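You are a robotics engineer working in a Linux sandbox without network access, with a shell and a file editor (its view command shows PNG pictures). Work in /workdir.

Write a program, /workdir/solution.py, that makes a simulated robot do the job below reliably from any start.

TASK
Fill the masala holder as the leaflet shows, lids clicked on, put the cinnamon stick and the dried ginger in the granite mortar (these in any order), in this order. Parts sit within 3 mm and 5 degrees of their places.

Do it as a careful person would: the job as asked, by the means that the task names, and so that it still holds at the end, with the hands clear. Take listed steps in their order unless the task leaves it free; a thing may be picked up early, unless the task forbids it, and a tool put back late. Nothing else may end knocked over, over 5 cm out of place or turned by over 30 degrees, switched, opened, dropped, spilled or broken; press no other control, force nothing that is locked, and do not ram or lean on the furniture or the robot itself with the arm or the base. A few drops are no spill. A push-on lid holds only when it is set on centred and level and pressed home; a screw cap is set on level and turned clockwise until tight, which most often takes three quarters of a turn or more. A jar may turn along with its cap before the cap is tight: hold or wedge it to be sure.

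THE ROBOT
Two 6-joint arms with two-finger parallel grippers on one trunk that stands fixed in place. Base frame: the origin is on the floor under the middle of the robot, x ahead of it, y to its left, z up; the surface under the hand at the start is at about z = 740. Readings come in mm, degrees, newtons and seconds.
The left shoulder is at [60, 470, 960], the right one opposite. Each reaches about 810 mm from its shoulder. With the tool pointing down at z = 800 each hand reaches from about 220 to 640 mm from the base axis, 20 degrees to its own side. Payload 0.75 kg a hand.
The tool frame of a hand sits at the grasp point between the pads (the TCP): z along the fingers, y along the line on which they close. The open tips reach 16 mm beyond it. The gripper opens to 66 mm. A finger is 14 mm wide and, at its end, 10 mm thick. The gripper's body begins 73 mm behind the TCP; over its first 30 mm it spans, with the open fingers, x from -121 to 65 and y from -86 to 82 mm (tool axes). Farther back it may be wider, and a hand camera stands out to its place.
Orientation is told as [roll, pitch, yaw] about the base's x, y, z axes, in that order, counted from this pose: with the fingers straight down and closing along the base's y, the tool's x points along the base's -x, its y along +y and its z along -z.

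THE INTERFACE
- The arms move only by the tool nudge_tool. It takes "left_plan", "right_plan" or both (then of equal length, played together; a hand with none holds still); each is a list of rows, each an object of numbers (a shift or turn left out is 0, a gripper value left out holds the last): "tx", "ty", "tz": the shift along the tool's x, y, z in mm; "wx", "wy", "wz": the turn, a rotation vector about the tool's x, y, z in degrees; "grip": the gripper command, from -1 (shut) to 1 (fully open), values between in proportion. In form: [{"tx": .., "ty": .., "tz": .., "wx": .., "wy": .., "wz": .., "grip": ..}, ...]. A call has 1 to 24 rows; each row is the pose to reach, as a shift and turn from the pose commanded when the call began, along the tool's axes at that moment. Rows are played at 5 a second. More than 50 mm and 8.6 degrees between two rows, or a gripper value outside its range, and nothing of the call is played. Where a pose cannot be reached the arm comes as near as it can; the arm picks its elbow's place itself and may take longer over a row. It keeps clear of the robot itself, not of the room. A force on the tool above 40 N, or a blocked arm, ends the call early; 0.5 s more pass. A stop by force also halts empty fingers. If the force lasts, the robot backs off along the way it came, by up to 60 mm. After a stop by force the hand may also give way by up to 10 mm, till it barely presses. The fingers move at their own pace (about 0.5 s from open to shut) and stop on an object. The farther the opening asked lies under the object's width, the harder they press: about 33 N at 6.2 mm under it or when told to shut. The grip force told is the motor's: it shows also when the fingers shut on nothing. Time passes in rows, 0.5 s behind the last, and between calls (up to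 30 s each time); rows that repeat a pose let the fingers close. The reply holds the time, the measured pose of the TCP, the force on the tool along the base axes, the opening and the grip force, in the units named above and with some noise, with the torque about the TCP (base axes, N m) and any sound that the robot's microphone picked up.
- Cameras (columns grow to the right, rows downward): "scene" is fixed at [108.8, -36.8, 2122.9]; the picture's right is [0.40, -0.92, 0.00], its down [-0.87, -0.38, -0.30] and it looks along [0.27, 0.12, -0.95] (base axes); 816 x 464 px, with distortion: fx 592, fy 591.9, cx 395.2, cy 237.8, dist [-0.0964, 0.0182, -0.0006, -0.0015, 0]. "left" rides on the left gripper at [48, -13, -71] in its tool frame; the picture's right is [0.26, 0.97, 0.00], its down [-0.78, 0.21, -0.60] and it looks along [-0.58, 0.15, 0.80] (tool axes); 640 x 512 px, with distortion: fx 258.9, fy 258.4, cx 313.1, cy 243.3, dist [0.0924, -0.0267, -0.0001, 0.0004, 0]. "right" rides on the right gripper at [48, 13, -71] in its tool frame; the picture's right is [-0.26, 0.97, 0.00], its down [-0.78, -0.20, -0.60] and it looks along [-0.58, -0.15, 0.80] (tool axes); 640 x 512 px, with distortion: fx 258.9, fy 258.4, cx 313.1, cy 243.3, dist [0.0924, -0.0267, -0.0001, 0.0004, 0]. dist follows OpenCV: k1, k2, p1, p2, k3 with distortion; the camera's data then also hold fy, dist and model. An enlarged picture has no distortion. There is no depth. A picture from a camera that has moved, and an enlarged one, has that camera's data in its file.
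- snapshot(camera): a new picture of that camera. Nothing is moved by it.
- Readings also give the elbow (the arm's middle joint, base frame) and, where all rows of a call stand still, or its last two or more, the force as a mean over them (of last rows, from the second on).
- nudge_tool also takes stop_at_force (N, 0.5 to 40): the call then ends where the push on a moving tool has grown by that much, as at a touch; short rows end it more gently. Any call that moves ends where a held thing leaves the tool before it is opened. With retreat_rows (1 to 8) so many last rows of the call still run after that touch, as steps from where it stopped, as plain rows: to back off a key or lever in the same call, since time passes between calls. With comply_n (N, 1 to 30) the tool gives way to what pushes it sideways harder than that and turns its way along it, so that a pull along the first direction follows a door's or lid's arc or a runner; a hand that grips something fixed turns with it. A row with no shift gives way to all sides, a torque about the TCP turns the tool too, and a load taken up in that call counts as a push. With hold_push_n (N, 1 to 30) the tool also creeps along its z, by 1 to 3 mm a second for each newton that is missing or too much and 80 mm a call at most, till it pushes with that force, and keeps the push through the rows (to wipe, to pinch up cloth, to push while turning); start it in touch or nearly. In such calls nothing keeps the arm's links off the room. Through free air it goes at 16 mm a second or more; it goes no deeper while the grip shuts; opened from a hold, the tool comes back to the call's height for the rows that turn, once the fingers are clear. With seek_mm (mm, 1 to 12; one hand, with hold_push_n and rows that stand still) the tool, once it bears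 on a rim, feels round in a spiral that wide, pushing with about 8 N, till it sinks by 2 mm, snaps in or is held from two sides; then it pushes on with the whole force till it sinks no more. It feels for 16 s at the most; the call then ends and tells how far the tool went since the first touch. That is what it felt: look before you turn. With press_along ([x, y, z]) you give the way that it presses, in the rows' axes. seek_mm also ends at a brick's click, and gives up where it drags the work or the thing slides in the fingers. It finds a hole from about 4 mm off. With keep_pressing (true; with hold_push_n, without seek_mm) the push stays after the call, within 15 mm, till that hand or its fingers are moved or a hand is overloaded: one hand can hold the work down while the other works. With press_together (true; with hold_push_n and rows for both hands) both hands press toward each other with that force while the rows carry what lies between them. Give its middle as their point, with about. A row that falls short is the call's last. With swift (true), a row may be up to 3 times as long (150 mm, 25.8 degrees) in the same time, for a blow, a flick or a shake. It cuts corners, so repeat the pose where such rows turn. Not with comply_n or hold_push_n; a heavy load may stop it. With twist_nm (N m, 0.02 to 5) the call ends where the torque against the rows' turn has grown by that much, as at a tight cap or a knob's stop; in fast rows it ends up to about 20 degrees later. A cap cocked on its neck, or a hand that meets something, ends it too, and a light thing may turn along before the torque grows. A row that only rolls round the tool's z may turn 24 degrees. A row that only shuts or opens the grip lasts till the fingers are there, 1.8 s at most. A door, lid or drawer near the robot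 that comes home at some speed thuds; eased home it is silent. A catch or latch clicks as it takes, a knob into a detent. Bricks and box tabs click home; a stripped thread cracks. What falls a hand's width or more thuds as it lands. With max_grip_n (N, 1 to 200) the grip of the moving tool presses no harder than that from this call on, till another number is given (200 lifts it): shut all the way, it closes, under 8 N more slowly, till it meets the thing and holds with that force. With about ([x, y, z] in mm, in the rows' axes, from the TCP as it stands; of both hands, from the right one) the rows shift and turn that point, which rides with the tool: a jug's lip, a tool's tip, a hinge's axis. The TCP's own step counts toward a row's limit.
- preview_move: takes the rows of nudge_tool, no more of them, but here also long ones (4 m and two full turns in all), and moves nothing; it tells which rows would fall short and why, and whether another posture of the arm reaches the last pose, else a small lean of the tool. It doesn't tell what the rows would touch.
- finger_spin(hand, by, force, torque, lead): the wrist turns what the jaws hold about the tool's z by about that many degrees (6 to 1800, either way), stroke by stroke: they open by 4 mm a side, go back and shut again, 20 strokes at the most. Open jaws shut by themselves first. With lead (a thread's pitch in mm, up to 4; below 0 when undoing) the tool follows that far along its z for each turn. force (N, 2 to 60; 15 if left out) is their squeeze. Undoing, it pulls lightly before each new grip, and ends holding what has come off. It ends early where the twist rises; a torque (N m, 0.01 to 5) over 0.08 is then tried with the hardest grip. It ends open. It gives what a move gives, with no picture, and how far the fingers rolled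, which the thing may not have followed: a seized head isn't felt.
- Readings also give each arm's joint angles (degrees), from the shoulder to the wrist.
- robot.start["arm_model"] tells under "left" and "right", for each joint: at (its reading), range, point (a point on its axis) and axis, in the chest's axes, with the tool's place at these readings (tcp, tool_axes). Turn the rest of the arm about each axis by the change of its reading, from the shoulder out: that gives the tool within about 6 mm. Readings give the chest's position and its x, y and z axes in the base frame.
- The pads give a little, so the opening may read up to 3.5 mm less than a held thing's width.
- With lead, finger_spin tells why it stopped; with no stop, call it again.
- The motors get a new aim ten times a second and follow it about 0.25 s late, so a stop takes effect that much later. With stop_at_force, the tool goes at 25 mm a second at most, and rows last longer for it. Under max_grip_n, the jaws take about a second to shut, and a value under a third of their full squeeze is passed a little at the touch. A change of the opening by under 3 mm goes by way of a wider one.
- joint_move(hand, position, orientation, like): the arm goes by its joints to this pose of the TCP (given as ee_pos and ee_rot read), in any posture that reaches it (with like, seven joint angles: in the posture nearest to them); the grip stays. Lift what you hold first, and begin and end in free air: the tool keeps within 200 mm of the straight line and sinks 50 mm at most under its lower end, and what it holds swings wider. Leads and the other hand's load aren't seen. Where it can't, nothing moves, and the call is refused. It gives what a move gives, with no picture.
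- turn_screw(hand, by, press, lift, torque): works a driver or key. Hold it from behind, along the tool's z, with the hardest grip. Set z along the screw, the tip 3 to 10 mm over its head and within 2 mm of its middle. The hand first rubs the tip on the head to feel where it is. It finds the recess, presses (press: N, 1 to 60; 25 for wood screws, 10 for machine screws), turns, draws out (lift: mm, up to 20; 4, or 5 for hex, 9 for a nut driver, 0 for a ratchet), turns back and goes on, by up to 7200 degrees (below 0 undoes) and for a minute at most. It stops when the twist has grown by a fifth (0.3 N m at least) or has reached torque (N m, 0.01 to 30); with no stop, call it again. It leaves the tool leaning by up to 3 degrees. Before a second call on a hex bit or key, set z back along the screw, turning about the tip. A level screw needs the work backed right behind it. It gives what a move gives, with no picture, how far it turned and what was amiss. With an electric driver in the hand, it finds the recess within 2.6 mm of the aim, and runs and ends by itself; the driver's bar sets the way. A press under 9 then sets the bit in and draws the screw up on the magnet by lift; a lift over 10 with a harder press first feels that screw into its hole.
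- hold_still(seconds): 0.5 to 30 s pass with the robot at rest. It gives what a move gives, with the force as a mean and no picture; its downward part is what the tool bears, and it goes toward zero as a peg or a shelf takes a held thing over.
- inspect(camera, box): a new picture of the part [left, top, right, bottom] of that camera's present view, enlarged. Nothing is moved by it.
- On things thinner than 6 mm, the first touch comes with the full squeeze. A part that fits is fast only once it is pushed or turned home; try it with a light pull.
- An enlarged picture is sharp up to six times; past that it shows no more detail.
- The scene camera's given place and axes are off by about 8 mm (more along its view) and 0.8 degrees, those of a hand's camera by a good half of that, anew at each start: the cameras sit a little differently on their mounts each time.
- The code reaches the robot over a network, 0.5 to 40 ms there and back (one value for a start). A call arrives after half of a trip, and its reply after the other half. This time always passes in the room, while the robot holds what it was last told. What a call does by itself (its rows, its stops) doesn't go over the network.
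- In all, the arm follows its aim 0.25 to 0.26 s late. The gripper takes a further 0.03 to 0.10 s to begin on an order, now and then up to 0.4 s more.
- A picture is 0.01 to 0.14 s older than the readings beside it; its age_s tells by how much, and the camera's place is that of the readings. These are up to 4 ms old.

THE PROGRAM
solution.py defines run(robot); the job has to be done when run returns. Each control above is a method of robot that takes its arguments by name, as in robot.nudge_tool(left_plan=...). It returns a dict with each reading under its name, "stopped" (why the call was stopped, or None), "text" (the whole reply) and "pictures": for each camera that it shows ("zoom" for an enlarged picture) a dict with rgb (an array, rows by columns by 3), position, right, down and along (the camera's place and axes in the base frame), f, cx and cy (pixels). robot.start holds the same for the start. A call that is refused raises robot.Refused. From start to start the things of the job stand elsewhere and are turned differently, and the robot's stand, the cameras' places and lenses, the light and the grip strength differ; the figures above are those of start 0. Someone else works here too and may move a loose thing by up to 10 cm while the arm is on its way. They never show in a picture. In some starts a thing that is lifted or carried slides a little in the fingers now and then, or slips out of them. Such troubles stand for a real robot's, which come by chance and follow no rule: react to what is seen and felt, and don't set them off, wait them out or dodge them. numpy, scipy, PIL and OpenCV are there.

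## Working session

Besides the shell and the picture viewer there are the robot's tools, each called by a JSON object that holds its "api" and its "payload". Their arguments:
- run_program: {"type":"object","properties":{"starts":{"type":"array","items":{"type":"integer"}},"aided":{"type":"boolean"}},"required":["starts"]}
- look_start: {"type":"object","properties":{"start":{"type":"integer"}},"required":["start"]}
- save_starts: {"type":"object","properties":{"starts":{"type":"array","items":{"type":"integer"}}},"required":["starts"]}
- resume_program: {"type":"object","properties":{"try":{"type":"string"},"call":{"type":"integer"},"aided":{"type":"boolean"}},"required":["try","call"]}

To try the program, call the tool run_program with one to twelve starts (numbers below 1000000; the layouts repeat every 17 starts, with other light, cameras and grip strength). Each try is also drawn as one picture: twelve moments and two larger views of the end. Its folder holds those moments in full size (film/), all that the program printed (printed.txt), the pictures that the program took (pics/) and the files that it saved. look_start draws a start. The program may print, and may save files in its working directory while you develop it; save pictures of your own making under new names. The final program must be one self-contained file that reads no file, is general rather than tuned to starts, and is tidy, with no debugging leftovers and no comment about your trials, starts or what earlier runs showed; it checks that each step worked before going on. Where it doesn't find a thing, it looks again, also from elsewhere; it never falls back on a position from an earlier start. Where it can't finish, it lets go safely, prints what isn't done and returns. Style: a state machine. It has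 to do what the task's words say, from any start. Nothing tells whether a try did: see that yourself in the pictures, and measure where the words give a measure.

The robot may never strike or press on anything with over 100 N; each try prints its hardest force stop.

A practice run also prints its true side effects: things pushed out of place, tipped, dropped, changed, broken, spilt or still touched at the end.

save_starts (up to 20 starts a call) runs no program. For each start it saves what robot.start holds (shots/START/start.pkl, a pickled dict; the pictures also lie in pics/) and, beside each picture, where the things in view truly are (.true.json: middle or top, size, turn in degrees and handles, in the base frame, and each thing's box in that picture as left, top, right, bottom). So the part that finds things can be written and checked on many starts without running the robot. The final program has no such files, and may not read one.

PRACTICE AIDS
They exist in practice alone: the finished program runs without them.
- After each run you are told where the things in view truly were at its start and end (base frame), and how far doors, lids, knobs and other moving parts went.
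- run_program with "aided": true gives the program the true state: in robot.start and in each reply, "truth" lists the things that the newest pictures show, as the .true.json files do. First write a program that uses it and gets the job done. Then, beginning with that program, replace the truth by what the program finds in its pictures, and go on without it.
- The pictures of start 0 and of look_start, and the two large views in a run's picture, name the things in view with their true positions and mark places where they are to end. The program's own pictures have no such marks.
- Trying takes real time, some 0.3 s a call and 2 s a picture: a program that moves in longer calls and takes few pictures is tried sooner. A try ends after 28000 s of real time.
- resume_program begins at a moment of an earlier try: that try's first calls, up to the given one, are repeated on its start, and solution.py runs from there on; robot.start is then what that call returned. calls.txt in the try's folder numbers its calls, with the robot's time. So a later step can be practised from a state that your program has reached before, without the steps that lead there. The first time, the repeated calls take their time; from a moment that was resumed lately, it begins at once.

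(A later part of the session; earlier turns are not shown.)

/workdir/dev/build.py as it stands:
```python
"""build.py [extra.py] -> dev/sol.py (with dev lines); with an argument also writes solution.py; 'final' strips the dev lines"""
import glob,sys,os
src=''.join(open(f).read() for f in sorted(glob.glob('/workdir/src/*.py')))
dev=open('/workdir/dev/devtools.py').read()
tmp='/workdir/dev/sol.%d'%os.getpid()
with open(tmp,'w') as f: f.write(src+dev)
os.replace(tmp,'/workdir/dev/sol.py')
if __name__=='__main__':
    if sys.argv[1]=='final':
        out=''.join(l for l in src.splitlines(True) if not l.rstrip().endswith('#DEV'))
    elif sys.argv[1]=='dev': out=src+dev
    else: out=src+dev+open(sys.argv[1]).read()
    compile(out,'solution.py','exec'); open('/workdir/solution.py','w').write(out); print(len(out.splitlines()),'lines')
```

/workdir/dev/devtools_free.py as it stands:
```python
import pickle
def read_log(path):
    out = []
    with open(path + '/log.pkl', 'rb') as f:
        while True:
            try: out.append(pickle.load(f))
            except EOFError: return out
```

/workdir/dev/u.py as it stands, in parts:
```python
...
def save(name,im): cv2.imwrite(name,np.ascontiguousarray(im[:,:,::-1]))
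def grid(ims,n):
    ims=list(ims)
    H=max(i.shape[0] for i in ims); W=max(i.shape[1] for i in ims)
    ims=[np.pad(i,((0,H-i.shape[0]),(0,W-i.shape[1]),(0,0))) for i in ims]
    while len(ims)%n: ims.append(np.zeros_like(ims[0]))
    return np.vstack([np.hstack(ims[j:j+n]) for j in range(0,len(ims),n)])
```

```bash
cd /workdir; cat src/50_plan.py
```

```text
# ---------------------------------------------------------------- planning grasps and ways

WIDE_OPEN = 66.0
HOLDER_GYRATION = 130.0
BOARD_TO_WALL = 710.0


def box_points(low, high, spacing=18):
    axes = [np.linspace(a, b, int(np.ceil((b - a) / spacing)) + 1) for a, b in zip(low, high)]
    points = np.array(list(itertools.product(*axes)))
    return points[((points == low) | (points == high)).any(1)]


HAND_BODY = np.vstack([box_points((-32, -86, -110), (36, 82, -70), 23), box_points((30, -26, -103), (65, 26, -84)),
                       box_points((-121, -30, -140), (-40, 30, -82), 30), box_points((-45, -45, -230), (45, 45, -110), 45)])


def finger_points(opening):
    return np.array([(x * (6.5 + 0.3 * back), side * (opening / 2 + y * max(9, 4 + 0.45 * back)), 16 - back)
                     for back in (0, 8, 16, 24, 34, 44, 56, 70) for x in (-1, 0, 1) for y in (0, 1) for side in (-1, 1)])


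class Terrain:
    """What is in the hand's way, as upright columns: each has a place, half sizes, a ring, a radius and a top."""

    def __init__(self, world, things):
        self.world = world
        columns = [(world.holder, (170, 105), 0, 0, HOLDER_TOP - 7), (flat(0, 0, 0), (172, 700), 0, 0, 850)]
        columns += [(post, (0, 0), 0, 5, BOARD_TOP + 12) for post in world.posts]
        for thing in things:
            length, width, height = thing.kind.size
            ring = 40 if thing.name == "mortar" else 0
            top = apply(thing.pose, thing.kind.corners())[:, 2].max()
            columns.append((thing.pose @ pose(UP * height / 2), ((length - width) / 2, 0), ring,
                            width / 2 - ring + height / 2 * np.sin(lean_of(thing.pose)) * thing.kind.round, top))
        places, *rest = zip(*columns)
        self.centres = np.array([where[:2, 3] for where in places])
        self.cos, self.sin = np.array([rot_z(yaw_of(where))[:2, 0] for where in places]).T
        self.halves, self.rings, self.radii, self.tops = map(np.array, rest)

    def clearance(self, points, but_holder=False):
        """How far the nearest of these points is from the nearest obstacle, beside it or above it."""
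        gap = min((points[:, 2] - self.world.clutter[cells_of(points)]).min(), 60)
        low = points[points[:, 2] < self.tops.max() + gap]
        if len(low):
            x, y = (low[:, None, :2] - self.centres).transpose(2, 0, 1)
            along = np.maximum(np.abs(x * self.cos + y * self.sin) - self.halves[:, 0], 0)
            across = np.maximum(np.abs(y * self.cos - x * self.sin) - self.halves[:, 1], 0)
            beside = np.abs(np.hypot(along, across) - self.rings) - self.radii
            gap = min(gap, np.maximum(beside, low[:, 2:] - self.tops)[:, int(but_holder):].min())
        return gap

    def hand_clearance(self, tool, fingers):
        body = apply(tool, HAND_BODY)
        body[:, 2] -= 5
        return min(self.clearance(np.vstack([body, apply(tool, fingers)])), body[:, 2].min() - BOARD_TOP)

    def working_room(self, tool, fingers):
        """The hand's clearance, also from the wall on the left."""
        to_wall = self.world.board[1, 3] + BOARD_TO_WALL - apply(tool, HAND_BODY)[:, 1].max()
        return min(self.hand_clearance(tool, fingers), to_wall)


@dataclass
class Grip:
    """How a kind is held: the point between the pads, the height of the fingertips, the width there and the opening.

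    A thing that is hard to reach may be held higher up, by the fingertips alone; spare tells by how much.
    """
    point: tuple
    tips: float
    width: float
    opening: float
    spare: float = 0.0
    round: bool = False

    def poses(self):
        """The tool's poses in the thing's frame, each with how much less sure it is than the plain one."""
        holds = [(tilt, 0, 0) for tilt in TILTS if tilt <= 48 and (tilt >= 0 or not self.round)]
        holds += [(tilt, self.spare, short) for tilt in TILTS for short in (0, 4, 8, 12)
                  if self.spare and 30 + 2.5 * short <= tilt <= 56 + self.spare]
        (x, y, z), poses = self.point, []
        for (tilt, rise, short), side, azimuth in itertools.product(holds, sorted({y, -y}), [0, np.pi][:2 - self.round]):
            rotation = aimed(azimuth, tilt * DEG)
            depth = 16 - (z - self.tips - rise / 2 - 6 * abs(np.sin(tilt * DEG))) / np.cos(tilt * DEG)
            position = (x - short * np.cos(azimuth), side, z + rise * (0.5 + short / 25)) - depth * rotation[:, 2]
            poses.append((pose(position, rotation), (tilt / 25) ** 2 + 3 * (rise > 0) + short ** 2 / 5))
        return poses


TILTS = (-30, -20, -10, 0, 8, 16, 24, 30, 35, 39, 42, 45, 48, *range(50, 73, 2))
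GRIPS = {
    "tin": Grip((0, 0, 35), 18, 44, 64, 16, True),
    "fallen": Grip((8, 0, 22), 12, 44, 64),
    "lid": Grip((0, 0, 8), 0.5, 52, 66, 4, True),
    "mortar": Grip((0, 39.7, 45), 35, 12, 26, 0, True),
    "pestle": Grip((-3, 0, 14.5), 10.5, 28, 42),
    "scoop": Grip((-22, 0, 14), 10, 26, 42),
    "cinnamon": Grip((0, 0, 7.5), 1.5, 14.5, 32, 3),
    "ginger": Grip((0, 0, 8), 1.5, 17, 34, 3),
}
UNTURNED = [np.eye(4)]
SPINS = [flat(0, 0, 0, angle) for angle in np.arange(0, 360, 10) * DEG]
TIPPED = [spin @ pose(5 * UP, rot_y(12 * DEG)) for spin in SPINS]
HOVER = 70.0


def strain(arm, tool, mass=0.0, lifting=False):
    """How awkward a tool pose, and the hover above it, are for the arm with this mass; infinite where they can't be done."""
    joints = arm.model.rough_joints(tool)
    room = np.minimum(joint_room(joints), joint_room(arm.model.rough_joints(shifted(tool, HOVER * UP))))
    effort = (10 / (np.abs(room) / DEG + 3)) ** 2 + (joints[..., 3] / 1.2) ** 2 + (joints[..., 5] / 2) ** 2
    for mishap in arm.mishaps:
        near = np.linalg.norm(tool[..., :3, 3] - mishap[:3, 3], axis=-1) < 40
        effort += 4 * (near & ((tool[..., :3, :3] * mishap[:3, :3]).sum((-1, -2)) > 1 + 2 * np.cos(12 * DEG)))
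    if lifting:
        effort += np.where(overloaded(joints, mass), np.inf, 15 * overloaded(joints, 1.25 * mass))
    return np.where(room > 0, effort + 7 * overloaded(joints, mass), np.inf)


def bearing_of(arm, point):
    x, y, _ = point - shoulder(arm.hand)
    return np.arctan2(y, x)


def drawn_back(arm, tool, up, back):
    """A tool pose raised and drawn toward the arm's shoulder."""
    return shifted(tool, rot_z(bearing_of(arm, tool[:3, 3])) @ (-back, 0, up))


@dataclass
class Way:
    """One way for an arm to hold a thing at a place; where is the thing's pose, turned to suit it if it may be."""
    effort: float
    arm: Arm
    grasp: np.ndarray
    doubt: float
    where: np.ndarray


def ways(arms, grasps, where, spins, terrain, opening, mass=0.0, lifting=False):
    """For each arm and each of the grasps, the easiest way to hold a thing at this pose."""
    fingers, found = finger_points(opening), []
    for arm in arms:
        bearing = bearing_of(arm, where[:3, 3])
        x, y, _ = aimed(bearing, 55 * DEG)[:, 2] @ where[:3, :3]
        turned = where @ flat(0, 0, 0, np.arctan2(y, x) * (len(spins) > 1)) @ np.array(spins)
        tipping = np.array([15 * lean_of(spin) for spin in spins])
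        for grasp, doubt in grasps:
            best = Way(np.inf, arm, grasp, doubt, where)
            tools = turned @ grasp
            camera_behind = tools[:, :3, 0] @ rot_z(bearing)[:, 0] < (-0.3 if doubt > 2.5 and len(spins) > 1 else 0.8)
            efforts = np.where(camera_behind, strain(arm, tools, mass, lifting) + tipping, np.inf)
            for index in efforts.argsort():
                if efforts[index] >= best.effort:
                    break
                clearance = terrain.working_room(tools[index], fingers) if terrain else np.inf
                effort = efforts[index] + (8 / (clearance + 1)) ** 2 if clearance > 2 else np.inf
                if effort < best.effort:
                    best.effort, best.where = effort, turned[index]
            found.append(best)
    return found


def least(options):
    return min((way.effort + way.doubt for way in options), default=np.inf)


@dataclass(eq=False)
class Seat:
    """Where a thing is to end, in the holder's frame, and how far it slides in to get there."""
    title: str
    name: str
    pose: np.ndarray
    depth: float

    @property
    def kind_name(self):
        return "tin" if self.name in SPICES else self.name

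    @property
    def spins(self):
        return SPINS if KINDS[self.kind_name].round or not self.depth else UNTURNED

    def thing(self, holder):
        return Thing(self.name, holder @ self.pose)


STAGES = [
    [Seat(f"{spice} tin in its well", spice, flat(*WELLS[spice], -12), 12) for spice in SPICES],
    [Seat(f"lid on the {spice} tin", "lid", flat(*WELLS[spice], 29.5), 10.5) for spice in SPICES],
    [Seat("mortar in its recess", "mortar", flat(*MORTAR_RECESS, -12), 12)],
    [Seat("pestle in its slot", "pestle", flat(*PESTLE_SLOT, -12), 9)],
    [Seat("scoop in its slot", "scoop", flat(*SCOOP_SLOT, -12), 11)],
    [Seat(f"{name} in the mortar", name, flat(*MORTAR_RECESS, 20), 0) for name in ("cinnamon", "ginger")],
]
SEATS = list(itertools.chain(*STAGES))

# Places on the holder's top at which one arm can leave the mortar for the other.
MORTAR_STOPOVERS = [flat(x, -30, 0) for x in (-10, 20, 50)]


@dataclass
class Move:
    """One pick and one setting down; with no seat, the thing is only set down at a handier spot."""
    effort: float
    arm: Arm
    thing: Thing
    grasp: np.ndarray
    start: np.ndarray
    end: np.ndarray
    seat: Seat
    holder: np.ndarray

    @property
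    def grip_point(self):
        x, y, z = GRIPS[self.thing.kind_name].point
        return np.array([x, np.copysign(y, self.grasp[1, 3]), z])


@dataclass
class Pull:
    """The shut fingers dip into a hollow of the holder at one pose and draw it along to the other."""
    arm: Arm
    start: np.ndarray
    end: np.ndarray
    holder: np.ndarray


def easiest(moves):
    return min((move for move in moves if move and move.effort < np.inf), key=lambda move: move.effort, default=None)


class Planner:
    """Chooses the next move from what is known of the world."""

    def __init__(self, arms, world, done):
        self.arms, self.world = arms, world
        self.placed = [seat.thing(world.holder) for seat in done if seat.depth]
        self.left = [seat for seat in SEATS if seat not in done]
        self.due = next((due for due in ([seat for seat in stage if seat not in done] for stage in STAGES) if due), [])

    def terrain(self, *without, more=()):
        return Terrain(self.world, [thing for thing in (*self.world.things, *self.placed, *more) if thing not in without])

    def filled_by_then(self, thing):
        """What else may have been put into the holder when this thing's turn comes."""
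        last = max(index for index, stage in enumerate(STAGES) if thing.name in [seat.name for seat in stage])
        return [seat.thing(self.world.holder) for seat in itertools.chain(*STAGES[:last + 1]) if seat.depth and seat in self.left]

    def picks(self, thing, terrain, where=None, spins=SPINS, lifting=True):
        grip = GRIPS[thing.kind_name]
        return ways(self.arms, grip.poses, thing.pose if where is None else where, spins if grip.round else UNTURNED,
                    terrain, grip.opening, thing.kind.mass, lifting)

    def settings(self, seat, terrain):
        grip = GRIPS[seat.kind_name]
        return ways(self.arms, grip.poses, self.world.holder @ seat.pose, seat.spins, terrain, grip.width + 6,
                    KINDS[seat.kind_name].mass)

    def rightings(self, thing):
        """The ways to stand a fallen tin up on a free spot."""
        grasps = [(RIGHTED @ grasp, 0) for grasp, _ in GRIPS["fallen"].poses]
        options = [ways(self.arms, grasps, spot, SPINS[::2] + TIPPED[::2], self.terrain(thing), GRIPS["fallen"].opening)
                   for spot in self.free_spots(thing)[::24]]
        best = [min(each, key=lambda way: way.effort) for each in zip(*options)]
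        return [replace(way, where=way.where @ RIGHTED) for way in best]

    def landing(self, arm, held, places, spins):
        """The easiest way to set a thing down at one of these places as it is held; or None."""
        options = [way for where in places
                   for way in ways([arm], [(inverse(held.pose), 0)], where, spins, self.terrain(), arm.opening + 6)]
        return min((way for way in options if way.effort < np.inf), key=lambda way: way.effort, default=None)

    def joined(self, thing, picks, settings, seat):
        return easiest(Move(pick.effort + put.effort + pick.doubt, pick.arm, thing, pick.grasp, pick.where, put.where,
                            seat, self.world.holder) for pick, put in zip(picks, settings))

    def free_spots(self, thing, unwanted=lambda where: False):
        """Poses on the board, between the two arms, at which the thing would stand well clear of all else."""
        terrain, spots = self.terrain(thing), []
        half_length, half_width = np.array(BOARD_SIZE) / 2 - thing.kind.size[0] / 2 - 8
        for x, y in itertools.product(np.linspace(-half_length, half_length, 38), np.linspace(-half_width, half_width, 15)):
            where = self.world.board @ flat(x, y, 0)
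            gap = terrain.clearance(where[None, :3, 3]) - thing.kind.size[0] / 2
            if gap > 10 and not unwanted(where):
                spots.append((abs(where[1, 3]) / 20 + where[0, 3] / 20 - min(gap, 25), where))
        chosen = []
        for _, where in sorted(spots, key=lambda each: each[0]):
            if len(chosen) < 12 and all(apart(where, other) > 50 for other in chosen):
                chosen.append(where)
        yaws = [0] if thing.kind.round else np.arange(0, 360, 30) * DEG
        return [where @ flat(0, 0, 0, yaw) for where in chosen for yaw in yaws]

    def aside(self, thing, seat=None, unwanted=lambda where: False, more_spots=()):
        """The move to a free spot from which the thing will be easiest to take to its seat; the effort is of both."""
        picks = self.picks(thing, self.terrain(thing))
        if least(picks) == np.inf:
            return None
        steep = min(picks, key=lambda way: way.effort + way.doubt).grasp[2, 0] < -0.65 and thing.kind.round
        seat = seat or next(seat for seat in self.left + SEATS if seat.name == thing.name)
        settings = self.rightings(thing) if thing.fallen else self.settings(seat, self.terrain(*self.world.things))
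        terrain, moves = self.terrain(thing, more=self.filled_by_then(thing)), []
        for spot in (*self.free_spots(thing, unwanted), *more_spots):
            there = puts = self.picks(thing, terrain, spot)
            if steep or thing.name == "mortar":
                puts = self.picks(thing, terrain, spot, SPINS + TIPPED * bool(steep), lifting=False)
            first = self.joined(thing, picks, puts, None)
            second = self.joined(thing, there, settings, seat)
            if first:
                first.effort += 3 + (second.effort if second else 100)
                moves.append(first)
        return easiest(moves)

    def delivery(self, things, seat):
        """The move of one of these things to the seat, or toward it where that is much easier."""
        fallen = things[0].fallen
        settings = self.rightings(things[0]) if fallen else self.settings(seat, self.terrain(*things))
        picks = {thing: self.picks(thing, self.terrain(thing)) for thing in things}
        direct = easiest(self.joined(thing, picks[thing], settings, None if fallen else seat) for thing in things)
        if least(settings) == np.inf or direct and direct.effort < 7:
            return direct
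        stopovers = [self.world.holder @ where for where in MORTAR_STOPOVERS if seat.name == "mortar"]
        detour = self.aside(min(things, key=lambda each: least(picks[each])), seat, more_spots=stopovers)
        return easiest([direct, detour if detour and detour.effort < 100 else None])

    def unblocking(self, thing):
        """The move that takes away a neighbour which hampers the grasp of this thing."""
        hampered = least(self.picks(thing, self.terrain(thing)))
        near = sorted((other for other in self.world.things if other is not thing and apart(other.pose, thing.pose) < 170),
                      key=lambda other: apart(other.pose, thing.pose))
        for count, other in enumerate(near * int(hampered > 10), 1):
            if least(self.picks(thing, self.terrain(thing, *near[:count]))) < hampered - 8:
                move = self.aside(other, unwanted=lambda where: apart(where, thing.pose) < 150)
                if move:
                    return move
        return None

    def urgent(self, thing):
        """Whether a thing lies on the holder, or so close behind it that the filled holder would be in the way."""
        if not within(self.world.holder, HOLDER_SIZE, thing.pose[:3, 3], -130):
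            return False
        now, then = (least(self.picks(thing, self.terrain(*self.world.things, more=more)))
                     for more in ((), self.filled_by_then(thing)))
        return within(self.world.holder, HOLDER_SIZE, thing.pose[:3, 3]) or then > now + 4

    def room_for(self, pull):
        """A move that takes a thing out of the holder's way, or None."""
        def crowds(where):
            return within(pull.holder, HOLDER_SIZE, where[:3, 3], -55)

        things = [thing for thing in self.world.things if crowds(thing.pose) and thing.name != "pestle"]
        return next(filter(None, (self.aside(thing, unwanted=crowds) for thing in things)), None)

    def next_move(self):
        """Urgent things go first; then the seats that are hardest to reach, since the nearer ones would screen them."""
        seats = sorted(self.due, key=lambda seat: -least(self.settings(seat, None)))
        for thing in filter(self.urgent, self.world.things):
            seat = next((seat for seat in seats if seat.name == thing.name), None)
            move = self.unblocking(thing) or seat and self.delivery([thing], seat) or self.aside(thing)
            if move:
                return move
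        hampered = []
        for seat in seats:
            things = self.world.named(seat.name)
            move = things and self.delivery(things, seat)
            if move and least(self.picks(move.thing, self.terrain(move.thing))) < 10:
                return move
            hampered.append((things, move or None))
        for things, _ in hampered:
            for move in filter(None, map(self.unblocking, things)):
                return move
        return easiest(move for _, move in hampered)

    def awkwardness(self, holder):
        """How far beyond comfort the seats that are left would lie with the holder at this pose."""
        world, total = copy.copy(self.world), 0.0
        world.holder = holder
        for seat in (seat for seat in self.left if seat.depth):
            terrain = Terrain(world, [other.thing(holder) for other in SEATS[:SEATS.index(seat)] if other.name != "lid"])
            where, grip, efforts = holder @ seat.pose, GRIPS[seat.kind_name], []
            for arm in self.arms:
                spin = flat(0, 0, 0, (bearing_of(arm, where[:3, 3]) - yaw_of(where)) * grip.round)
                efforts.append(least(ways([arm], grip.poses, where, [spin], None if grip.round else terrain, grip.width + 6)))
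            total += np.clip(min(efforts) - 8, 0, 30) + min(*efforts, 8) / 8
        return total

    def pull(self):
        """A pull that brings the seats within easy reach and leaves the holder near its first place; or None."""
        world, terrain = self.world, Terrain(self.world, [])
        best, chosen = self.awkwardness(world.holder) - 5, None
        edge = rectangle(np.zeros(3), *HOLDER_SIZE, spacing=12).points - 18 * UP
        hollows = [(seat.pose[:3, 3] * [1, 1, 0], 35.5 if seat.name == "mortar" else 23.5)
                   for seat in self.left if seat.kind_name in ("tin", "mortar") and best > 4]
        for (centre, radius), angle in itertools.product(hollows, np.arange(0, 360, 12) * DEG):
            way, holder, length = rot_z(angle)[:, 0], world.holder, 0
            while length < 57 and way @ holder[:3, :3] @ centre > 0:
                ahead = dragged(holder, centre, way * 3)
                if (apart(ahead, world.first_holder) > 41 or abs(yaw_of(inverse(world.first_holder) @ ahead)) > 20 * DEG
                        or terrain.clearance(apply(ahead, edge), but_holder=True) < 15):
                    break
                holder, length = ahead, length + 3
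            if length > 8 and (score := self.awkwardness(holder)) < best:
                if dip := self.dip(apply(world.holder, centre), way, radius, length):
                    best, chosen = score, Pull(*dip, holder)
        return chosen

    def dip(self, centre, way, radius, length):
        """The easiest arm and its two poses for a pull by this length with the fingers in the hollow at this centre."""
        options, terrain = [(np.inf, None)], self.terrain()
        for arm, tilt in itertools.product(self.arms, (0, 10, 20)):
            rotation = aimed(bearing_of(arm, centre), tilt * DEG)
            start = pose(centre - 11 * UP - 16 * rotation[:, 2], rotation)
            end = shifted(start, way * (length + radius - np.abs(way @ rotation[:, :2]) @ (6.8, 7)))
            if all(terrain.hand_clearance(shifted(tool, 11 * UP), finger_points(0)) > 3 for tool in (start, end)):
                options.append((strain(arm, start) + strain(arm, end) + tilt / 10, (arm, start, end)))
        return min(options, key=lambda each: each[0])[1]


def dragged(holder, point, shift):
    """Where the holder slides to when a point of it is drawn a little way."""
    lever = holder[:3, :3] @ point
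    swing = np.cross(lever, shift)[2] / (HOLDER_GYRATION ** 2 + lever @ lever)
    return pose(holder[:3, 3] + shift - swing * np.cross(UP, lever), rot_z(swing) @ holder[:3, :3])


def route(arm, goal, terrain, held=None):
    """Legs of tool poses that lead up, across and down to a goal, no higher than need be.

    held is the thing in the hand, with its pose in the tool's frame; it is kept as level as it is at both ends.
    """
    start = arm.tool
    first, last = arm.model.joints(start), arm.model.joints(goal)
    parts = np.linspace(0, 1, 3 + int(np.abs(last - first)[:3].max() / (1.5 * DEG) + np.abs(last - first).max() / (8 * DEG)))
    across = [arm.model.tool(first + part * (last - first)) for part in parts]
    points = finger_points(WIDE_OPEN if held is None else arm.opening)
    for part, where in zip(parts, across):
        where[2, 3] = start[2, 3] + part * (goal[2, 3] - start[2, 3])
        if held is not None:
            upward = unit(start[2, :3] + part * (goal[2, :3] - start[2, :3]))
            where[:3, :3] = turn(np.cross(where[:3, :3] @ upward, UP)) @ where[:3, :3]
    if held is not None:
        points = np.vstack([points, *(apply(held.pose, held.kind.corners() * (part, part, 1)) for part in (0, 0.5, 1))])
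    margin = 22 if held is None else 28

    def clear(where):
        low = apply(where, points)
        return min(terrain.hand_clearance(where, points), (low[:, 2] - terrain.world.surface(low)).min()) > margin

    height = 0.0
    for where in across:
        while not clear(shifted(where, UP * max(height - where[2, 3], 0))) and height < 1100:
            height = max(height, where[2, 3]) + 4
    across = [shifted(where, UP * max(height - where[2, 3], 0)) for where in across]
    legs = [[between(start, across[0], part) for part in np.linspace(0, 1, 6)], across,
            [between(across[-1], goal, part) for part in np.linspace(0, 1, 6)]]
    return [leg for leg in legs if np.abs(as_step(inverse(leg[0]) @ leg[-1]) / spread(1, 0.5)).max() > 1]
```

```bash
cd /workdir; sed -n 180,200p runs/021_start50/out.txt | cut -c1-260; echo ...; sed -n 300,335p runs/021_start50/out.txt | cut -c1-260; cat dev/surv.py; cat dev/rs.py
```

```text
 467.7 release
 471.5 check
    check [ 0.32  0.36 -1.11] lean 1.8 yaw 40.0 support 0.86 66 holder 0.97 71 ['snap']
 471.5 survey
    110 holder [433.51  69.05] -89.8 mor(390,-177,746/0) lid(661,170,740/0) lid(415,459,746/0) pes(508,-210,746/0) sco(588,-97,746/0) cin(573,156,746/0) gin(268,134,746/0)
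 477.1 choose
    lid left to lid on the cardamom tin tilt 0 effort 1.5
 477.1 approach
    found [ 0.17 -1.13  0.06] lean 0.0 (0.0) yaw 0.0 support 0.91 0.84 71
 487.3 grasp
    found [-2.12 -0.43 -0.28] lean 0.0 (0.0) yaw -0.0 support 0.08 0.03 6
    found [ 1.22 -0.51  0.13] lean 0.0 (0.0) yaw 0.0 support 0.09 0.01 7
SETBACK Setback('the lid is no longer in sight') 
 489.1 recover
 493.3 survey
    121 holder [433.51  69.06] -89.8 mor(390,-177,746/0) lid(661,170,740/0) lid(348,408,746/0) pes(508,-210,746/0) sco(588,-97,746/0) cin(573,156,746/0) gin(268,134,746/0)
 498.8 choose
    lid left to lid on the cardamom tin tilt 0 effort 1.7
 498.8 approach
    found [ 0.26 -0.61  0.14] lean 0.1 (0.0) yaw 0.0 support 0.87 0.76 68
 510.3 grasp
...
    entered [-0.3  0.2  3.8] 0.3 [1.3, 0.9, -0.2] []
    down [-0.3  0.2  3.8] 0.3 [1.3, 0.9, -0.2] []
 682.8 release
 686.3 check
    check [ 0.85  1.61 -0.26] lean 1.3 yaw 0.7 support 0.83 108 holder 0.87 269 []
 686.3 survey
    180 holder [433.66  68.98] -89.8 sco(588,-97,746/0) cin(573,156,746/0) gin(268,134,746/0)
 691.8 choose
    scoop right to None tilt -30 effort 9.2
 691.8 approach
    found [-0.45 -0.46 -0.25] lean 0.1 (0.0) yaw -0.6 support 0.91 0.88 111
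 707.6 grasp
    found [ 0.05  0.53 -0.09] lean 0.1 (0.1) yaw -0.1 support 0.92 0.90 113
    at [-0.72 -0.31  2.59] dz -2.6 q2 59.8 q5 51.5
    width 24.8 33.3
 713.9 carry
 725.4 aim
    in hand [-0.16 -0.12 -1.03 -0.17 -0.58  0.38] support 0.76 86 width 24.8
 725.4 set_down
    down [ 0.39  1.09 -0.5 ] [0.9, 1.4, 4.5]
 727.8 release
 731.6 survey
    191 holder [433.66  68.99] -89.8 cin(573,156,746/0) gin(268,134,746/0)
 735.7 choose
 735.7 search
 770.8 choose
SETBACK Setback('no way is seen to get the scoop in its slot') 
 770.8 recover
 775.5 survey
    205 holder [433.66  68.99] -89.8 cin(573,156,746/0) gin(268,134,746/0)
 778.7 choose
 778.7 search
 814.8 choose
SETBACK Setback('no way is seen to get the scoop in its slot') 
 814.8 recover
 820.5 survey
"""top views of a run's surveys"""
import build
from sol import *
from u import *
import glob,os,json
def pic_of(f):
    j=json.load(open(f[:-4]+'.json')); j['rgb']=cv2.imread(f)[:,:,::-1].copy(); return Picture.of(j)
def surveys(d):
    files=sorted(glob.glob(d+'/pics/*zoom*.png'),key=lambda f:int(os.path.basename(f).split('_')[0]))
    groups=[]; last=-5
    for f in files:
        c=int(os.path.basename(f).split('_')[0])
        if c!=last+1: groups.append([])
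        groups[-1].append(f); last=c
    n=len(groups[0]); out=[]
    for g in groups: out+=[g[i:i+n] for i in range(0,len(g),n)]
    return out
def call_of(g): return int(os.path.basename(g[0]).split('_')[0])
def top_from(g): return stitch([pic_of(f) for f in g])
def mark(im,top,pts,col):
    for u,v in top.project(pts): cv2.circle(im,(int(u*16),int(v*16)),12,col,-1,cv2.LINE_AA,4)
"""replay sights of a run"""
import build
from sol import *
from u import *
import glob,os,pickle
from devtools_free import read_log
class FA: pass
def sights(d):
    files=sorted(glob.glob(d+'/pics/*.png'),key=lambda f:int(os.path.basename(f).split('_')[0]))
    files=[f for f in files if not os.path.basename(f).startswith('000')]
    out=[]
    for e in read_log(d):
        if e['what']=='sight':
            e['file']=files[e['number']-1]; e['call']=int(os.path.basename(e['file']).split('_')[0]); out.append(e)
    return out
def mk(e):
    s=Sight.__new__(Sight); f,c,cam,dist=e['picture']
    s.picture=Picture(cv2.imread(e['file'])[:,:,::-1].copy(),f,c,cam,dist); s.tool=e['tool']; s.opening=e['opening']
    s.things=[Thing(n,p) for n,p in e['things']]; s.held=e['held'] and Thing(*e['held'])
    return s
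def canvas(s,k=2,gain=1.0): return cv2.resize(np.clip(s.picture.rgb*gain,0,255).astype(np.uint8),None,fx=k,fy=k,interpolation=cv2.INTER_CUBIC)
def dots(im,s,outline,col,k=2):
    pts=outline.points if hasattr(outline,'points') else outline
    if len(pts)==0: return
    for u,v in s.picture.project(pts):
        if abs(u)<2000 and abs(v)<2000: cv2.circle(im,(int((u+.5)*k*16-8),int((v+.5)*k*16-8)),20,col,-1,cv2.LINE_AA,4)
def text(im,t): cv2.putText(im,t,(6,24),0,0.7,(255,255,0),2)
```

View /workdir/runs/021_start50/film.png

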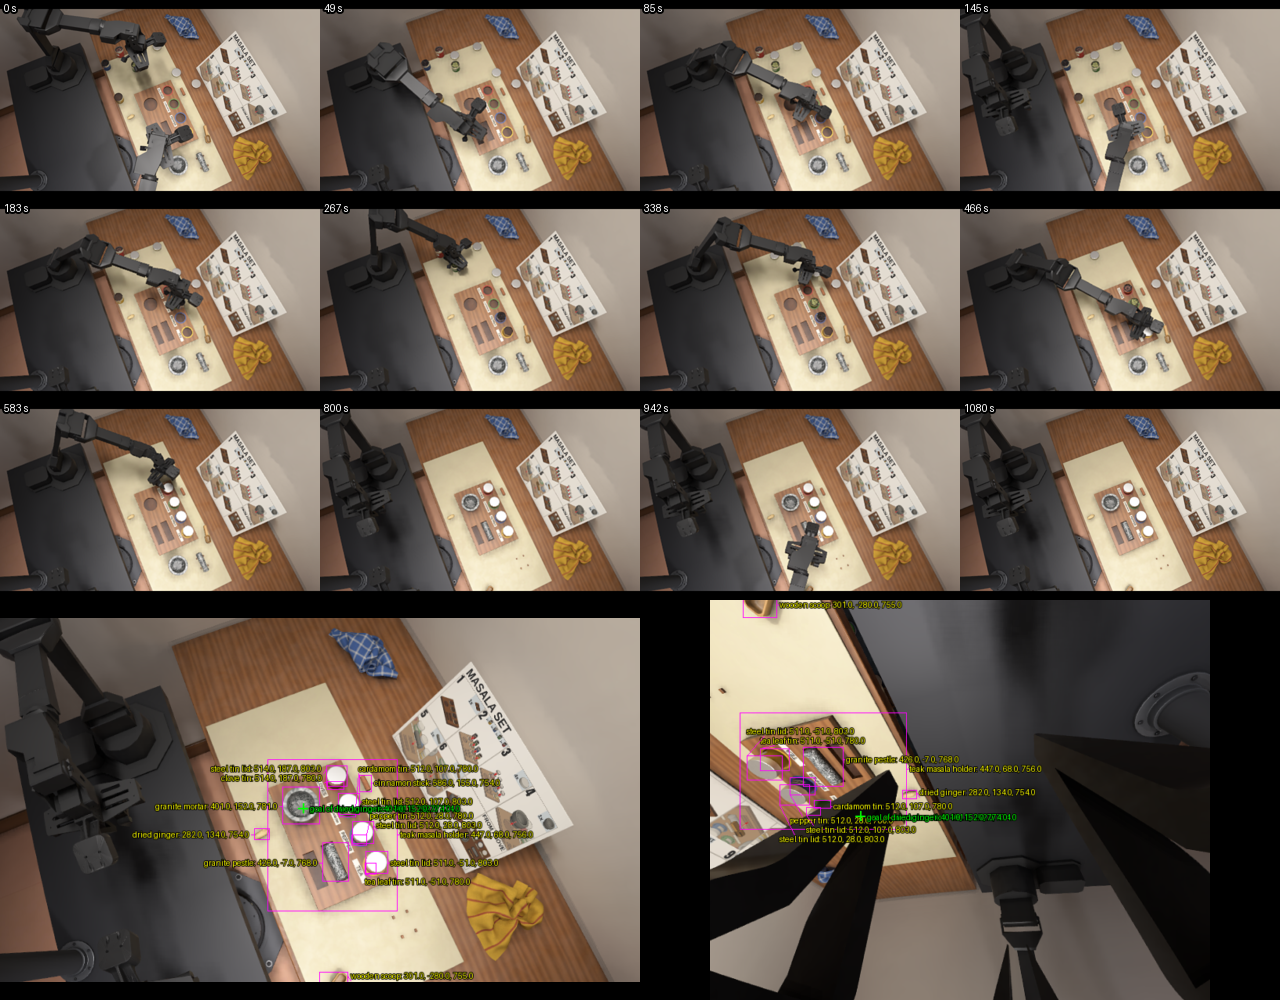

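```bash
cd /workdir; awk '$0 ~ /snapshot/' runs/021_start50/calls.txt | awk '{print}' | sed -n '1,200p' | awk -F'[ ,]+' '{print}' | grep -E " 7[3-6][0-9]\." ; head -3 runs/021_start50/calls.txt; cat dev/u.py | head -60; cat dev/devtools*.py | head -80
```

```text
479 742.6 s snapshot
481 747.2 s snapshot
483 752.2 s snapshot
486 761.6 s snapshot
488 766.4 s snapshot
1 1.4 s joint_move
2 3.3 s nudge_tool
3 6.5 s nudge_tool
import json, numpy as np, cv2, pickle, glob
def load(path):
    d=json.load(open(path+'.json'))
    for k in ('position','right','down','along'): d[k]=np.array(d[k],float)
    d['rgb']=cv2.imread(path+'.png')[:,:,::-1].copy()
    return d
def proj(p,X):
    X=np.asarray(X,float); d=X-p['position']
    z=d@p['along']; x=d@p['right']/z; y=d@p['down']/z
    if p.get('dist') is not None:
        k1,k2,p1,p2,k3=p['dist']; r2=x*x+y*y; f=1+k1*r2+k2*r2*r2+k3*r2**3
        x,y=x*f+2*p1*x*y+p2*(r2+2*x*x), y*f+p1*(r2+2*y*y)+2*p2*x*y
    return np.stack([p['f']*x+p['cx'],p.get('fy',p['f'])*y+p['cy']],-1)
def ortho(p,x0,x1,y0,y1,z,s):
    xs=x1-np.arange(int((x1-x0)*s))/s; ys=y1-np.arange(int((y1-y0)*s))/s
    X=np.stack(np.broadcast_arrays(xs[:,None],ys[None,:],z),-1)
    uv=proj(p,X).astype(np.float32)
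    return cv2.remap(p['rgb'],uv[...,0],uv[...,1],cv2.INTER_CUBIC)
def save(name,im): cv2.imwrite(name,np.ascontiguousarray(im[:,:,::-1]))
def grid(ims,n):
    ims=list(ims)
    H=max(i.shape[0] for i in ims); W=max(i.shape[1] for i in ims)
    ims=[np.pad(i,((0,H-i.shape[0]),(0,W-i.shape[1]),(0,0))) for i in ims]
    while len(ims)%n: ims.append(np.zeros_like(ims[0]))
    return np.vstack([np.hstack(ims[j:j+n]) for j in range(0,len(ims),n)])


import pickle as _pickle, time as _time, traceback as _traceback
np.set_printoptions(precision=2, suppress=True, linewidth=200)
_FILES = {}
def _file(name, mode):
    if name not in _FILES: _FILES[name] = open(name, mode, buffering=0 if 'b' in mode else 1)
    return _FILES[name]
def note(*a): print(*a, file=_file('out.txt', 'w'))
def keep(**k): _pickle.dump(k, _file('log.pkl', 'wb'))
def trace(arm, part, opening):
    keep(what='move', hand=arm.hand, rows=len(part), command=backward(arm.hand, part[-1]), joints=arm.joints, load=arm.load, opening=opening,
         reply={k: v for k, v in arm.reply.items() if k not in ('pictures', 'truth')})
def read_log(path):
    out = []
    with open(path + '/log.pkl', 'rb') as f:
        while True:
            try: out.append(_pickle.load(f))
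            except EOFError: return out
_COUNT = [0]
def snap_count(n=1):
    _COUNT[0] += n; return _COUNT[0]
SPY = False
import pickle
def read_log(path):
    out = []
    with open(path + '/log.pkl', 'rb') as f:
        while True:
            try: out.append(pickle.load(f))
            except EOFError: return out
```

```bash
cd /workdir; cat src/40_arm.py
```

```text
# ---------------------------------------------------------------- the arms

SIDES = {"left": 1, "right": -1}
UPPER_ARM, FOREARM, HAND = np.array([59.5, 0, 300]), 300.0, 199.75
LOWEST_JOINTS = np.array([-170, -95, 22, -150, 12, -165]) * DEG
HIGHEST_JOINTS = np.array([170, 69.7, 170, 150, 122, 165]) * DEG
STIFFNESS = np.array([3.4, 3.4, 3.4, 1.3, 1.3, 1.3]) / DEG
SHOULDER_TORQUE = 13.0


def shoulder(hand):
    return np.array([60.0, 470.0 * SIDES[hand], 960.0])


def chain(hand, joints):
    """The tool's pose, the six joint axes and a point on each of them."""
    base = rot_z(joints[0])
    elbow = shoulder(hand) + base @ rot_y(joints[1]) @ UPPER_ARM
    forearm = base @ rot_y(joints[1] + joints[2])
    wrist = elbow + FOREARM * forearm[:, 2]
    rolled = forearm @ rot_z(joints[3])
    rotation = rolled @ rot_y(joints[4]) @ rot_z(joints[5])
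    axes = np.array([UP, base[:, 1], base[:, 1], forearm[:, 2], rolled[:, 1], rotation[:, 2]])
    points = np.array([shoulder(hand), shoulder(hand), elbow, wrist, wrist, wrist])
    return pose(wrist + HAND * rotation[:, 2], rotation), axes, points


def forward(hand, joints):
    return chain(hand, joints)[0]


def backward(hand, tool, least_elbow=0.0):
    """The joint angles for a tool pose, or for each of a stack; where that is too far, the hand ends nearer the shoulder."""
    x, y, z = (tool[..., :3, 3] - HAND * tool[..., :3, 2] - shoulder(hand)).T
    upper, offset = np.linalg.norm(UPPER_ARM), np.arctan2(UPPER_ARM[0], UPPER_ARM[2])
    bend = np.arccos(np.clip((x * x + y * y + z * z - upper ** 2 - FOREARM ** 2) / (2 * upper * FOREARM), -1, 1))
    bend = np.maximum(bend, least_elbow - offset)
    lean = np.arctan2(np.hypot(x, y), z) - np.arctan2(FOREARM * np.sin(bend), upper + FOREARM * np.cos(bend))
    heading = np.arctan2(y, x)
    ahead, aside, upward = np.moveaxis(tool[..., :3, :3], (-2, -1), (0, 1))
    ahead, aside = np.cos(heading) * ahead + np.sin(heading) * aside, np.cos(heading) * aside - np.sin(heading) * ahead
    cos, sin = np.cos(lean + bend), np.sin(lean + bend)
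    across, along = cos * ahead - sin * upward, sin * ahead + cos * upward
    return np.array([heading, lean - offset, bend + offset, np.arctan2(aside[2], across[2]),
                     np.arccos(np.clip(along[2], -1, 1)), np.arctan2(along[1], -along[0])]).T


def joint_room(joints):
    return np.minimum(joints - LOWEST_JOINTS, HIGHEST_JOINTS - joints).min(-1)


def torques(hand, joints, force, own_weight=True):
    """What the arm's weight and a force (N) on the tool do to each joint, in N m."""
    tool, axes, points = chain(hand, joints)
    loads = [(tool[:3, 3], np.asarray(force, float), 6)]
    if own_weight:
        loads += [(points[1:3].mean(0), -12.8 * UP, 2), (points[2:4].mean(0), -9.8 * UP, 3),
                  (apply(tool, (-10, 0, -120)), -8.8 * UP, 6)]
    return sum((np.cross(place - points, pull) * axes).sum(1) * (np.arange(6) < count) for place, pull, count in loads) / 1000


def overloaded(joints, mass):
    """Whether the shoulder is too weak to lift a thing of this mass (kg) here; it can still hold and lower it."""
    _, lean, bend, roll, wrist, _ = joints.T
    weight, slope = 9.81 * mass, lean + bend
    upper = UPPER_ARM[0] * np.cos(lean) + UPPER_ARM[2] * np.sin(lean)
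    hand = np.sin(slope) * np.cos(wrist) + np.cos(slope) * np.sin(wrist) * np.cos(roll)
    torque = upper * (25 + weight) + FOREARM * np.sin(slope) * (13.7 + weight) + HAND * hand * (3.5 + weight)
    return torque / 1000 > SHOULDER_TORQUE


def aimed(azimuth, tilt, roll=0.0):
    """The tool's rotation with the fingers tilted from straight down toward an azimuth."""
    return rot_z(azimuth) @ rot_y(np.pi - tilt) @ rot_z(roll)


class Calibration:
    """Where the hand and its camera truly are at given joint readings.

    The numbers: six joint offsets, the joints' give under load, a step of the base and one of the camera's seat.
    They are fitted to views (joint angles with the camera's true pose) and to where the camera sees the fingertips.
    """

    EXPECTED = np.r_[np.zeros(6), np.array([0, 0.05, 0.05, 0.5, 0.5, 0]) * DEG, np.zeros(12)]
    SPREAD = np.r_[np.full(6, 2 * DEG), np.array([1e-4, 0.05, 0.05, 0.3, 0.3, 1e-4]) * DEG,
                   spread((15, 15, 3), (0.25, 0.25, 1e-4)), spread(6, 0.45)]

    def __init__(self, hand, mount):
        self.hand, self.given_mount, self.fingertips = hand, mount, None
        self.forget()

    def forget(self):
        self.views = []
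        self.adopt(self.EXPECTED)

    def adopt(self, numbers):
        self.numbers = numbers
        self.base = pose(shoulder(self.hand)) @ step(numbers[12:18]) @ pose(-shoulder(self.hand))
        self.from_base = inverse(self.base)
        self.mount = self.given_mount @ step(numbers[18:])

    def errors(self, joints, load):
        return self.numbers[:6] + self.numbers[6:12] * torques(self.hand, joints, -9.81 * load * UP)

    def tool(self, joints, load=0.0):
        return self.base @ forward(self.hand, joints + self.errors(joints, load))

    def joints(self, tool, load=0.0):
        true = backward(self.hand, self.from_base @ tool, LOWEST_JOINTS[2] + self.numbers[2])
        return true - self.errors(true - self.errors(true, load), load)

    def rough_joints(self, tool):
        return backward(self.hand, self.from_base @ tool) - self.numbers[:6]

    def misses(self, numbers):
        self.adopt(numbers)
        parts = [(numbers - self.EXPECTED) / self.SPREAD]
        parts += [as_step(inverse(self.tool(joints)) @ camera @ inverse(self.mount)) / spread(0.6, 0.17)
                  for joints, camera in self.views]
        if self.fingertips is not None:
            parts.append((apply(self.mount, self.fingertips) - FINGERTIPS) / 0.3)
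        return np.concatenate(parts)

    def solve(self):
        """Fit the numbers; gives the worst miss as a multiple of the usual one."""
        numbers = self.numbers
        for _ in range(3):
            misses = self.misses(numbers)
            slopes = np.array([self.misses(numbers + 1e-3 * nudge) - misses for nudge in np.diag(self.SPREAD)]).T / 1e-3
            numbers = numbers - self.SPREAD * np.linalg.lstsq(slopes, misses, rcond=None)[0]
        return np.abs(self.misses(numbers)[len(numbers):]).max()


class Stopped(Exception):
    """A move ended early."""


def eased(count):
    """Fractions of a way that starts and ends gently."""
    even = np.arange(1, count + 1) / count
    return 0.3 * even + 0.7 * even ** 2 * (3 - 2 * even)


class Arm:
    """One arm. It is commanded joint by joint, so that each joint's friction can be allowed for."""

    def __init__(self, robot, hand):
        self.robot, self.hand, self.side = robot, hand, SIDES[hand]
        self.load, self.sounds, self.teak, self.in_step = 0.0, [], None, False
        self.learned, self.mishaps = np.zeros((2, 6)), []
        self.take(robot.start)
        self.commanded = self.reading
        self.model = Calibration(hand, inverse(self.reading) @ Picture.of(robot.start["pictures"][hand]).camera)

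    def take(self, reply):
        self.reply = reply
        swing = Rotation.from_euler("xyz", reply[self.hand + "_ee_rot"], degrees=True).as_matrix()
        self.reading = pose(reply[self.hand + "_ee_pos"], swing @ rot_y(np.pi))
        self.joints = backward(self.hand, self.reading)
        self.opening = reply[self.hand + "_gripper_width"]
        self.sounds += re.findall("snap|click|pop", str(reply.get("heard")))

    @property
    def clicked(self):
        """Whether the last that was heard of a lid is that it went on."""
        return bool(self.sounds) and self.sounds[-1] != "pop"

    @property
    def tool(self):
        return self.model.tool(self.joints, self.load)

    @property
    def pinned(self):
        return overloaded(self.joints, self.load)

    @property
    def command(self):
        return backward(self.hand, self.commanded)

    def picture(self):
        picture = Picture.of(self.robot.snapshot(camera=self.hand)["pictures"][self.hand])
        self.reading = picture.camera @ inverse(self.model.given_mount)
        self.joints = backward(self.hand, self.reading)
        picture.camera = self.tool @ self.model.mount
        return picture

    def lag(self, joints, direction):
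        """By how much the command must lead these joint angles, moving in this direction (-1..1 for each)."""
        load = -9.81 * self.load * UP
        weight, sag = torques(self.hand, joints, load)[1], torques(self.hand, joints, load, own_weight=False) / STIFFNESS
        rising = np.array([0.15, 0.1 - 0.05 * weight, -0.2, 0.1, 0, 0.1]) * DEG + self.learned[1]
        falling = np.array([-0.15, -0.9 - 0.2 * weight, -0.8, -0.1, -0.15, -0.1]) * DEG + self.learned[0]
        return falling + (rising - falling) * (direction + 1) / 2 - sag

    def play(self, commands, opening=None, **options):
        """Play joint commands, one a row."""
        poses, last = [], self.commanded
        for joints in commands:
            goal = forward(self.hand, joints)
            gap = as_step(inverse(last) @ goal)
            count = int(max(np.linalg.norm(gap[:3]) / 49, np.linalg.norm(gap[3:]) / (8.4 * DEG))) + 1
            poses += [between(last, goal, (index + 1) / count) for index in range(count)]
            last = goal
        for first in range(0, len(poses), 24):
            part = poses[first:first + 24]
            steps = [as_step(inverse(self.commanded) @ goal) / spread(1, 1) for goal in part]
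            rows = [dict(zip(("tx", "ty", "tz", "wx", "wy", "wz"), map(float, six))) for six in steps]
            if opening is not None:
                rows[0]["grip"] = float(np.clip(opening / 33 - 1, -1, 1))
            self.take(self.robot.nudge_tool(**{self.hand + "_plan": rows}, **options))
            self.commanded = part[-1]
            trace(self, part, opening)  #DEV
            if self.reply["stopped"]:
                note('    STOP', self.reply['text'][:300].replace('\n', ' | '))  #DEV
                self.commanded, self.in_step = self.reading, False
                raise Stopped(self.reply["stopped"])

    def follow(self, path, free=True, **options):
        """Run through these joint angles, leading each joint by its lag. A move through free air teaches the lag."""
        commands, last, direction = [], self.joints, np.zeros(6)
        for joints in path:
            moving = np.abs(joints - last) > 0.08 * DEG
            if direction[1] < 0 and moving[1] and joints[1] > last[1]:
                commands += commands[-1:]
            direction = np.where(moving, np.sign(joints - last), direction)
            commands.append(joints + self.lag(joints, direction))
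            last = np.where(moving, joints, last)
        self.play(commands, **options)
        keep(what='miss', hand=self.hand, free=free, load=self.load, direction=direction, miss=path[-1] - self.joints, dz=(self.tool - self.model.tool(path[-1], self.load))[:3, 3], joints=self.joints, time=self.reply['time_s'])  #DEV
        if free:
            miss = np.clip(path[-1] - self.joints, -0.5 * DEG, 0.5 * DEG) * [0.3, 0.3, 0.15, 0, 0, 0]
            self.learned += miss * [direction < 0, direction > 0]

    def paced(self, poses, speed):
        """Joint angles, one set a row, for a gentle run through these tool poses at about speed (mm a row)."""
        joints = np.array([self.model.joints(where, self.load) for where in poses])
        shifts = np.linalg.norm(np.diff([where[:3, 3] for where in poses], axis=0), axis=1)
        swings = np.abs(np.diff(joints, axis=0)).max(1) / (0.18 * DEG)
        rows = np.r_[0, np.cumsum(np.maximum(shifts, swings) / speed + 1e-6)]
        times = rows[-1] * eased(int(rows[-1] * 1.3) + 2)
        return list(np.array([np.interp(times, rows, angles) for angles in joints.T]).T)

    def run_along(self, legs, speed, **options):
        self.follow([joints for poses in legs for joints in self.paced(poses, speed)], **options)

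    def glide(self, goal, speed=14, **options):
        """Move the tool along a straight line."""
        self.run_along([[between(self.tool, goal, part) for part in np.linspace(0, 1, 8)]], speed, **options)

    def trim(self, point, target, tolerance=0.5, tries=5):
        """Bring a point of the tool over a target with the wrist alone, the other joints being too coarse for that."""
        for index in range(tries + 1):
            miss = (target - apply(self.tool, point))[:2]
            if np.linalg.norm(miss) < tolerance or index == tries:
                return np.linalg.norm(miss)
            tool, axes, points = chain(self.hand, self.joints)
            slopes = np.cross(axes, apply(tool, point) - points)[3:5, :2].T
            change = np.linalg.solve(slopes.T @ slopes + 30 ** 2 * np.eye(2), slopes.T @ miss)
            self.play([self.command + np.r_[0, 0, 0, np.clip(change, -1.5 * DEG, 1.5 * DEG), 0]])

    def sink(self, depth):
        """Go down by a few mm from where the tool is, keeping whatever the wrist has been trimmed by."""
        lower = self.model.joints(shifted(self.tool, -UP * depth), self.load)
        change, command = lower - self.joints, self.command
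        if change[1] > -0.1 * DEG:
            command[1] = max(command[1], self.joints[1] + self.lag(self.joints, 1)[1])
        else:
            command[1] = self.joints[1] + self.lag(self.joints, -1)[1]
        self.play([command + part * change for part in eased(2 + int(depth / 4))])

    def push(self, newtons):
        """Press down harder by this much."""
        self.play([self.command + torques(self.hand, self.joints, -newtons * UP, own_weight=False) / STIFFNESS])

    def relax(self):
        """Stop pressing on whatever the tool touches."""
        self.play([self.joints + self.lag(self.joints, 0)] * 2)

    def grip(self, opening):
        self.play([self.command] * 2, opening)

    def sweep(self, goal, **options):
        """Go straight to these joint angles."""
        count = int(np.abs(goal - self.joints).max() / (5 * DEG)) + 3
        self.follow([self.joints + part * (goal - self.joints) for part in eased(count)], **options)

    def jump(self, goal):
        """Go to a pose that is given in full, so that the commanded pose is a known one again."""
        angles = Rotation.from_matrix(goal[:3, :3] @ rot_y(np.pi)).as_euler("xyz", degrees=True)
        self.take(self.robot.joint_move(hand=self.hand, position=goal[:3, 3].tolist(), orientation=angles.tolist(),
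                                        like=list(self.reply[self.hand + "_joint angles"])))
        self.commanded, self.in_step = goal, True

    def resync(self):
        if not self.in_step:
            self.jump(shifted(self.reading, 15 * UP))

    def resting(self, heading):
        """Joint angles with the hand high and near the shoulder, turned inward by a heading."""
        return np.array([-heading * self.side, -10 * DEG, 95 * DEG, 0, 90 * DEG, 0])
```

```bash
cd /workdir; cat > /tmp/a.py <<'E'
from u import *
import glob
ims=[cv2.imread(glob.glob('runs/021_start50/pics/%d_*.png'%c)[0])[:,:,::-1] for c in (479,481,483,486,488)]
save('/tmp/m.png',grid(ims,3))
E
./py /tmp/a.py; sed -n 476,492p runs/021_start50/calls.txt
```

```text
476 735.9 s inspect
477 735.9 s inspect
478 742.6 s nudge_tool
479 742.6 s snapshot
480 747.2 s nudge_tool
481 747.2 s snapshot
482 752.2 s nudge_tool
483 752.2 s snapshot
484 757.3 s nudge_tool
485 761.6 s nudge_tool
486 761.6 s snapshot
487 766.4 s nudge_tool
488 766.4 s snapshot
489 770.8 s nudge_tool
490 770.8 s snapshot
491 773.2 s nudge_tool
492 774.3 s nudge_toolTraceback (most recent call last):
  File "/tmp/a.py", line 3, in <module>
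    ims=[cv2.imread(glob.glob('runs/021_start50/pics/%d_*.png'%c)[0])[:,:,::-1] for c in (479,481,483,486,488)]
                    ~~~~~~~~~~~~~~~~~~~~~~~~~~~~~~~~~~~~~~~~~~~~~^^^
IndexError: list index out of range
```

View /tmp/m.png

```text
The path /tmp/m.png does not exist. Please provide a valid path.
```

```bash
cd /workdir; ls runs/021_start50/pics | grep -v json | grep -v zoom | tail -70 | tr '\n' ' '; cat dev/sh.py | head -30
```

```text
343_left.png 345_left.png 352_left.png 364_left.png 377_left.png 379_left.png 387_left.png 401_left.png 412_right.png 414_right.png 421_right.png 438_left.png 440_left.png 446_left.png 459_left.png 470_right.png 472_right.png 478_right.png 485_right.png 497_right.png 499_right.png 508_right.png 523_left.png 525_left.png 527_left.png 531_right.png 533_right.png 535_right.png 549_left.png 551_left.png 553_left.png 557_right.png 559_right.png 561_right.png 575_left.png 577_left.png 579_left.png 583_right.png 585_right.png 587_right.png 601_left.png 603_left.png 605_left.png 609_right.png 611_right.png 613_right.png 627_left.png 629_left.png 631_left.png 634_right.png 636_right.png 639_right.png 653_left.png 655_left.png 657_left.png 660_right.png 662_right.png 664_right.png 679_left.png 681_left.png 683_left.png 686_right.png 688_right.png 690_right.png 704_left.png 707_left.png 709_left.png 712_right.png 714_right.png 716_right.png """sh.py run ncols scale call.. : overlay of what the program believed"""
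import sys
from rs import *
d='runs/'+sys.argv[1]; S={e['call']:e for e in sights(d)}
ims=[]
for c in sys.argv[4:]:
    c=int(c)
    if c in S:
        s=mk(S[c]); im=canvas(s,2,1.2)
        if s.held: dots(im,s,outliner(s.held.kind.shape,s.picture,s.solids(s.held)[-1:])(s.tool@s.held.pose),(255,0,0))
        for t in s.things: dots(im,s,outliner(t.kind.shape,s.picture,s.solids(t))(t.pose),(0,255,0))
    else:
        im=cv2.imread(glob.glob(f'{d}/pics/{c:03d}_*.png')[0])[:,:,::-1]; im=cv2.resize(im,(1280,int(1280*im.shape[0]/im.shape[1])))
    text(im,str(c)); k=float(sys.argv[3])/2
    ims.append(cv2.resize(im[:800],None,fx=k,fy=k,interpolation=cv2.INTER_AREA))
save('/tmp/m.png',grid(ims,int(sys.argv[2])))
```

```bash
cd /workdir; ./py dev/sh.py 021_start50 3 1 523 525 527 531 533 535
```

```text
(no output)
```

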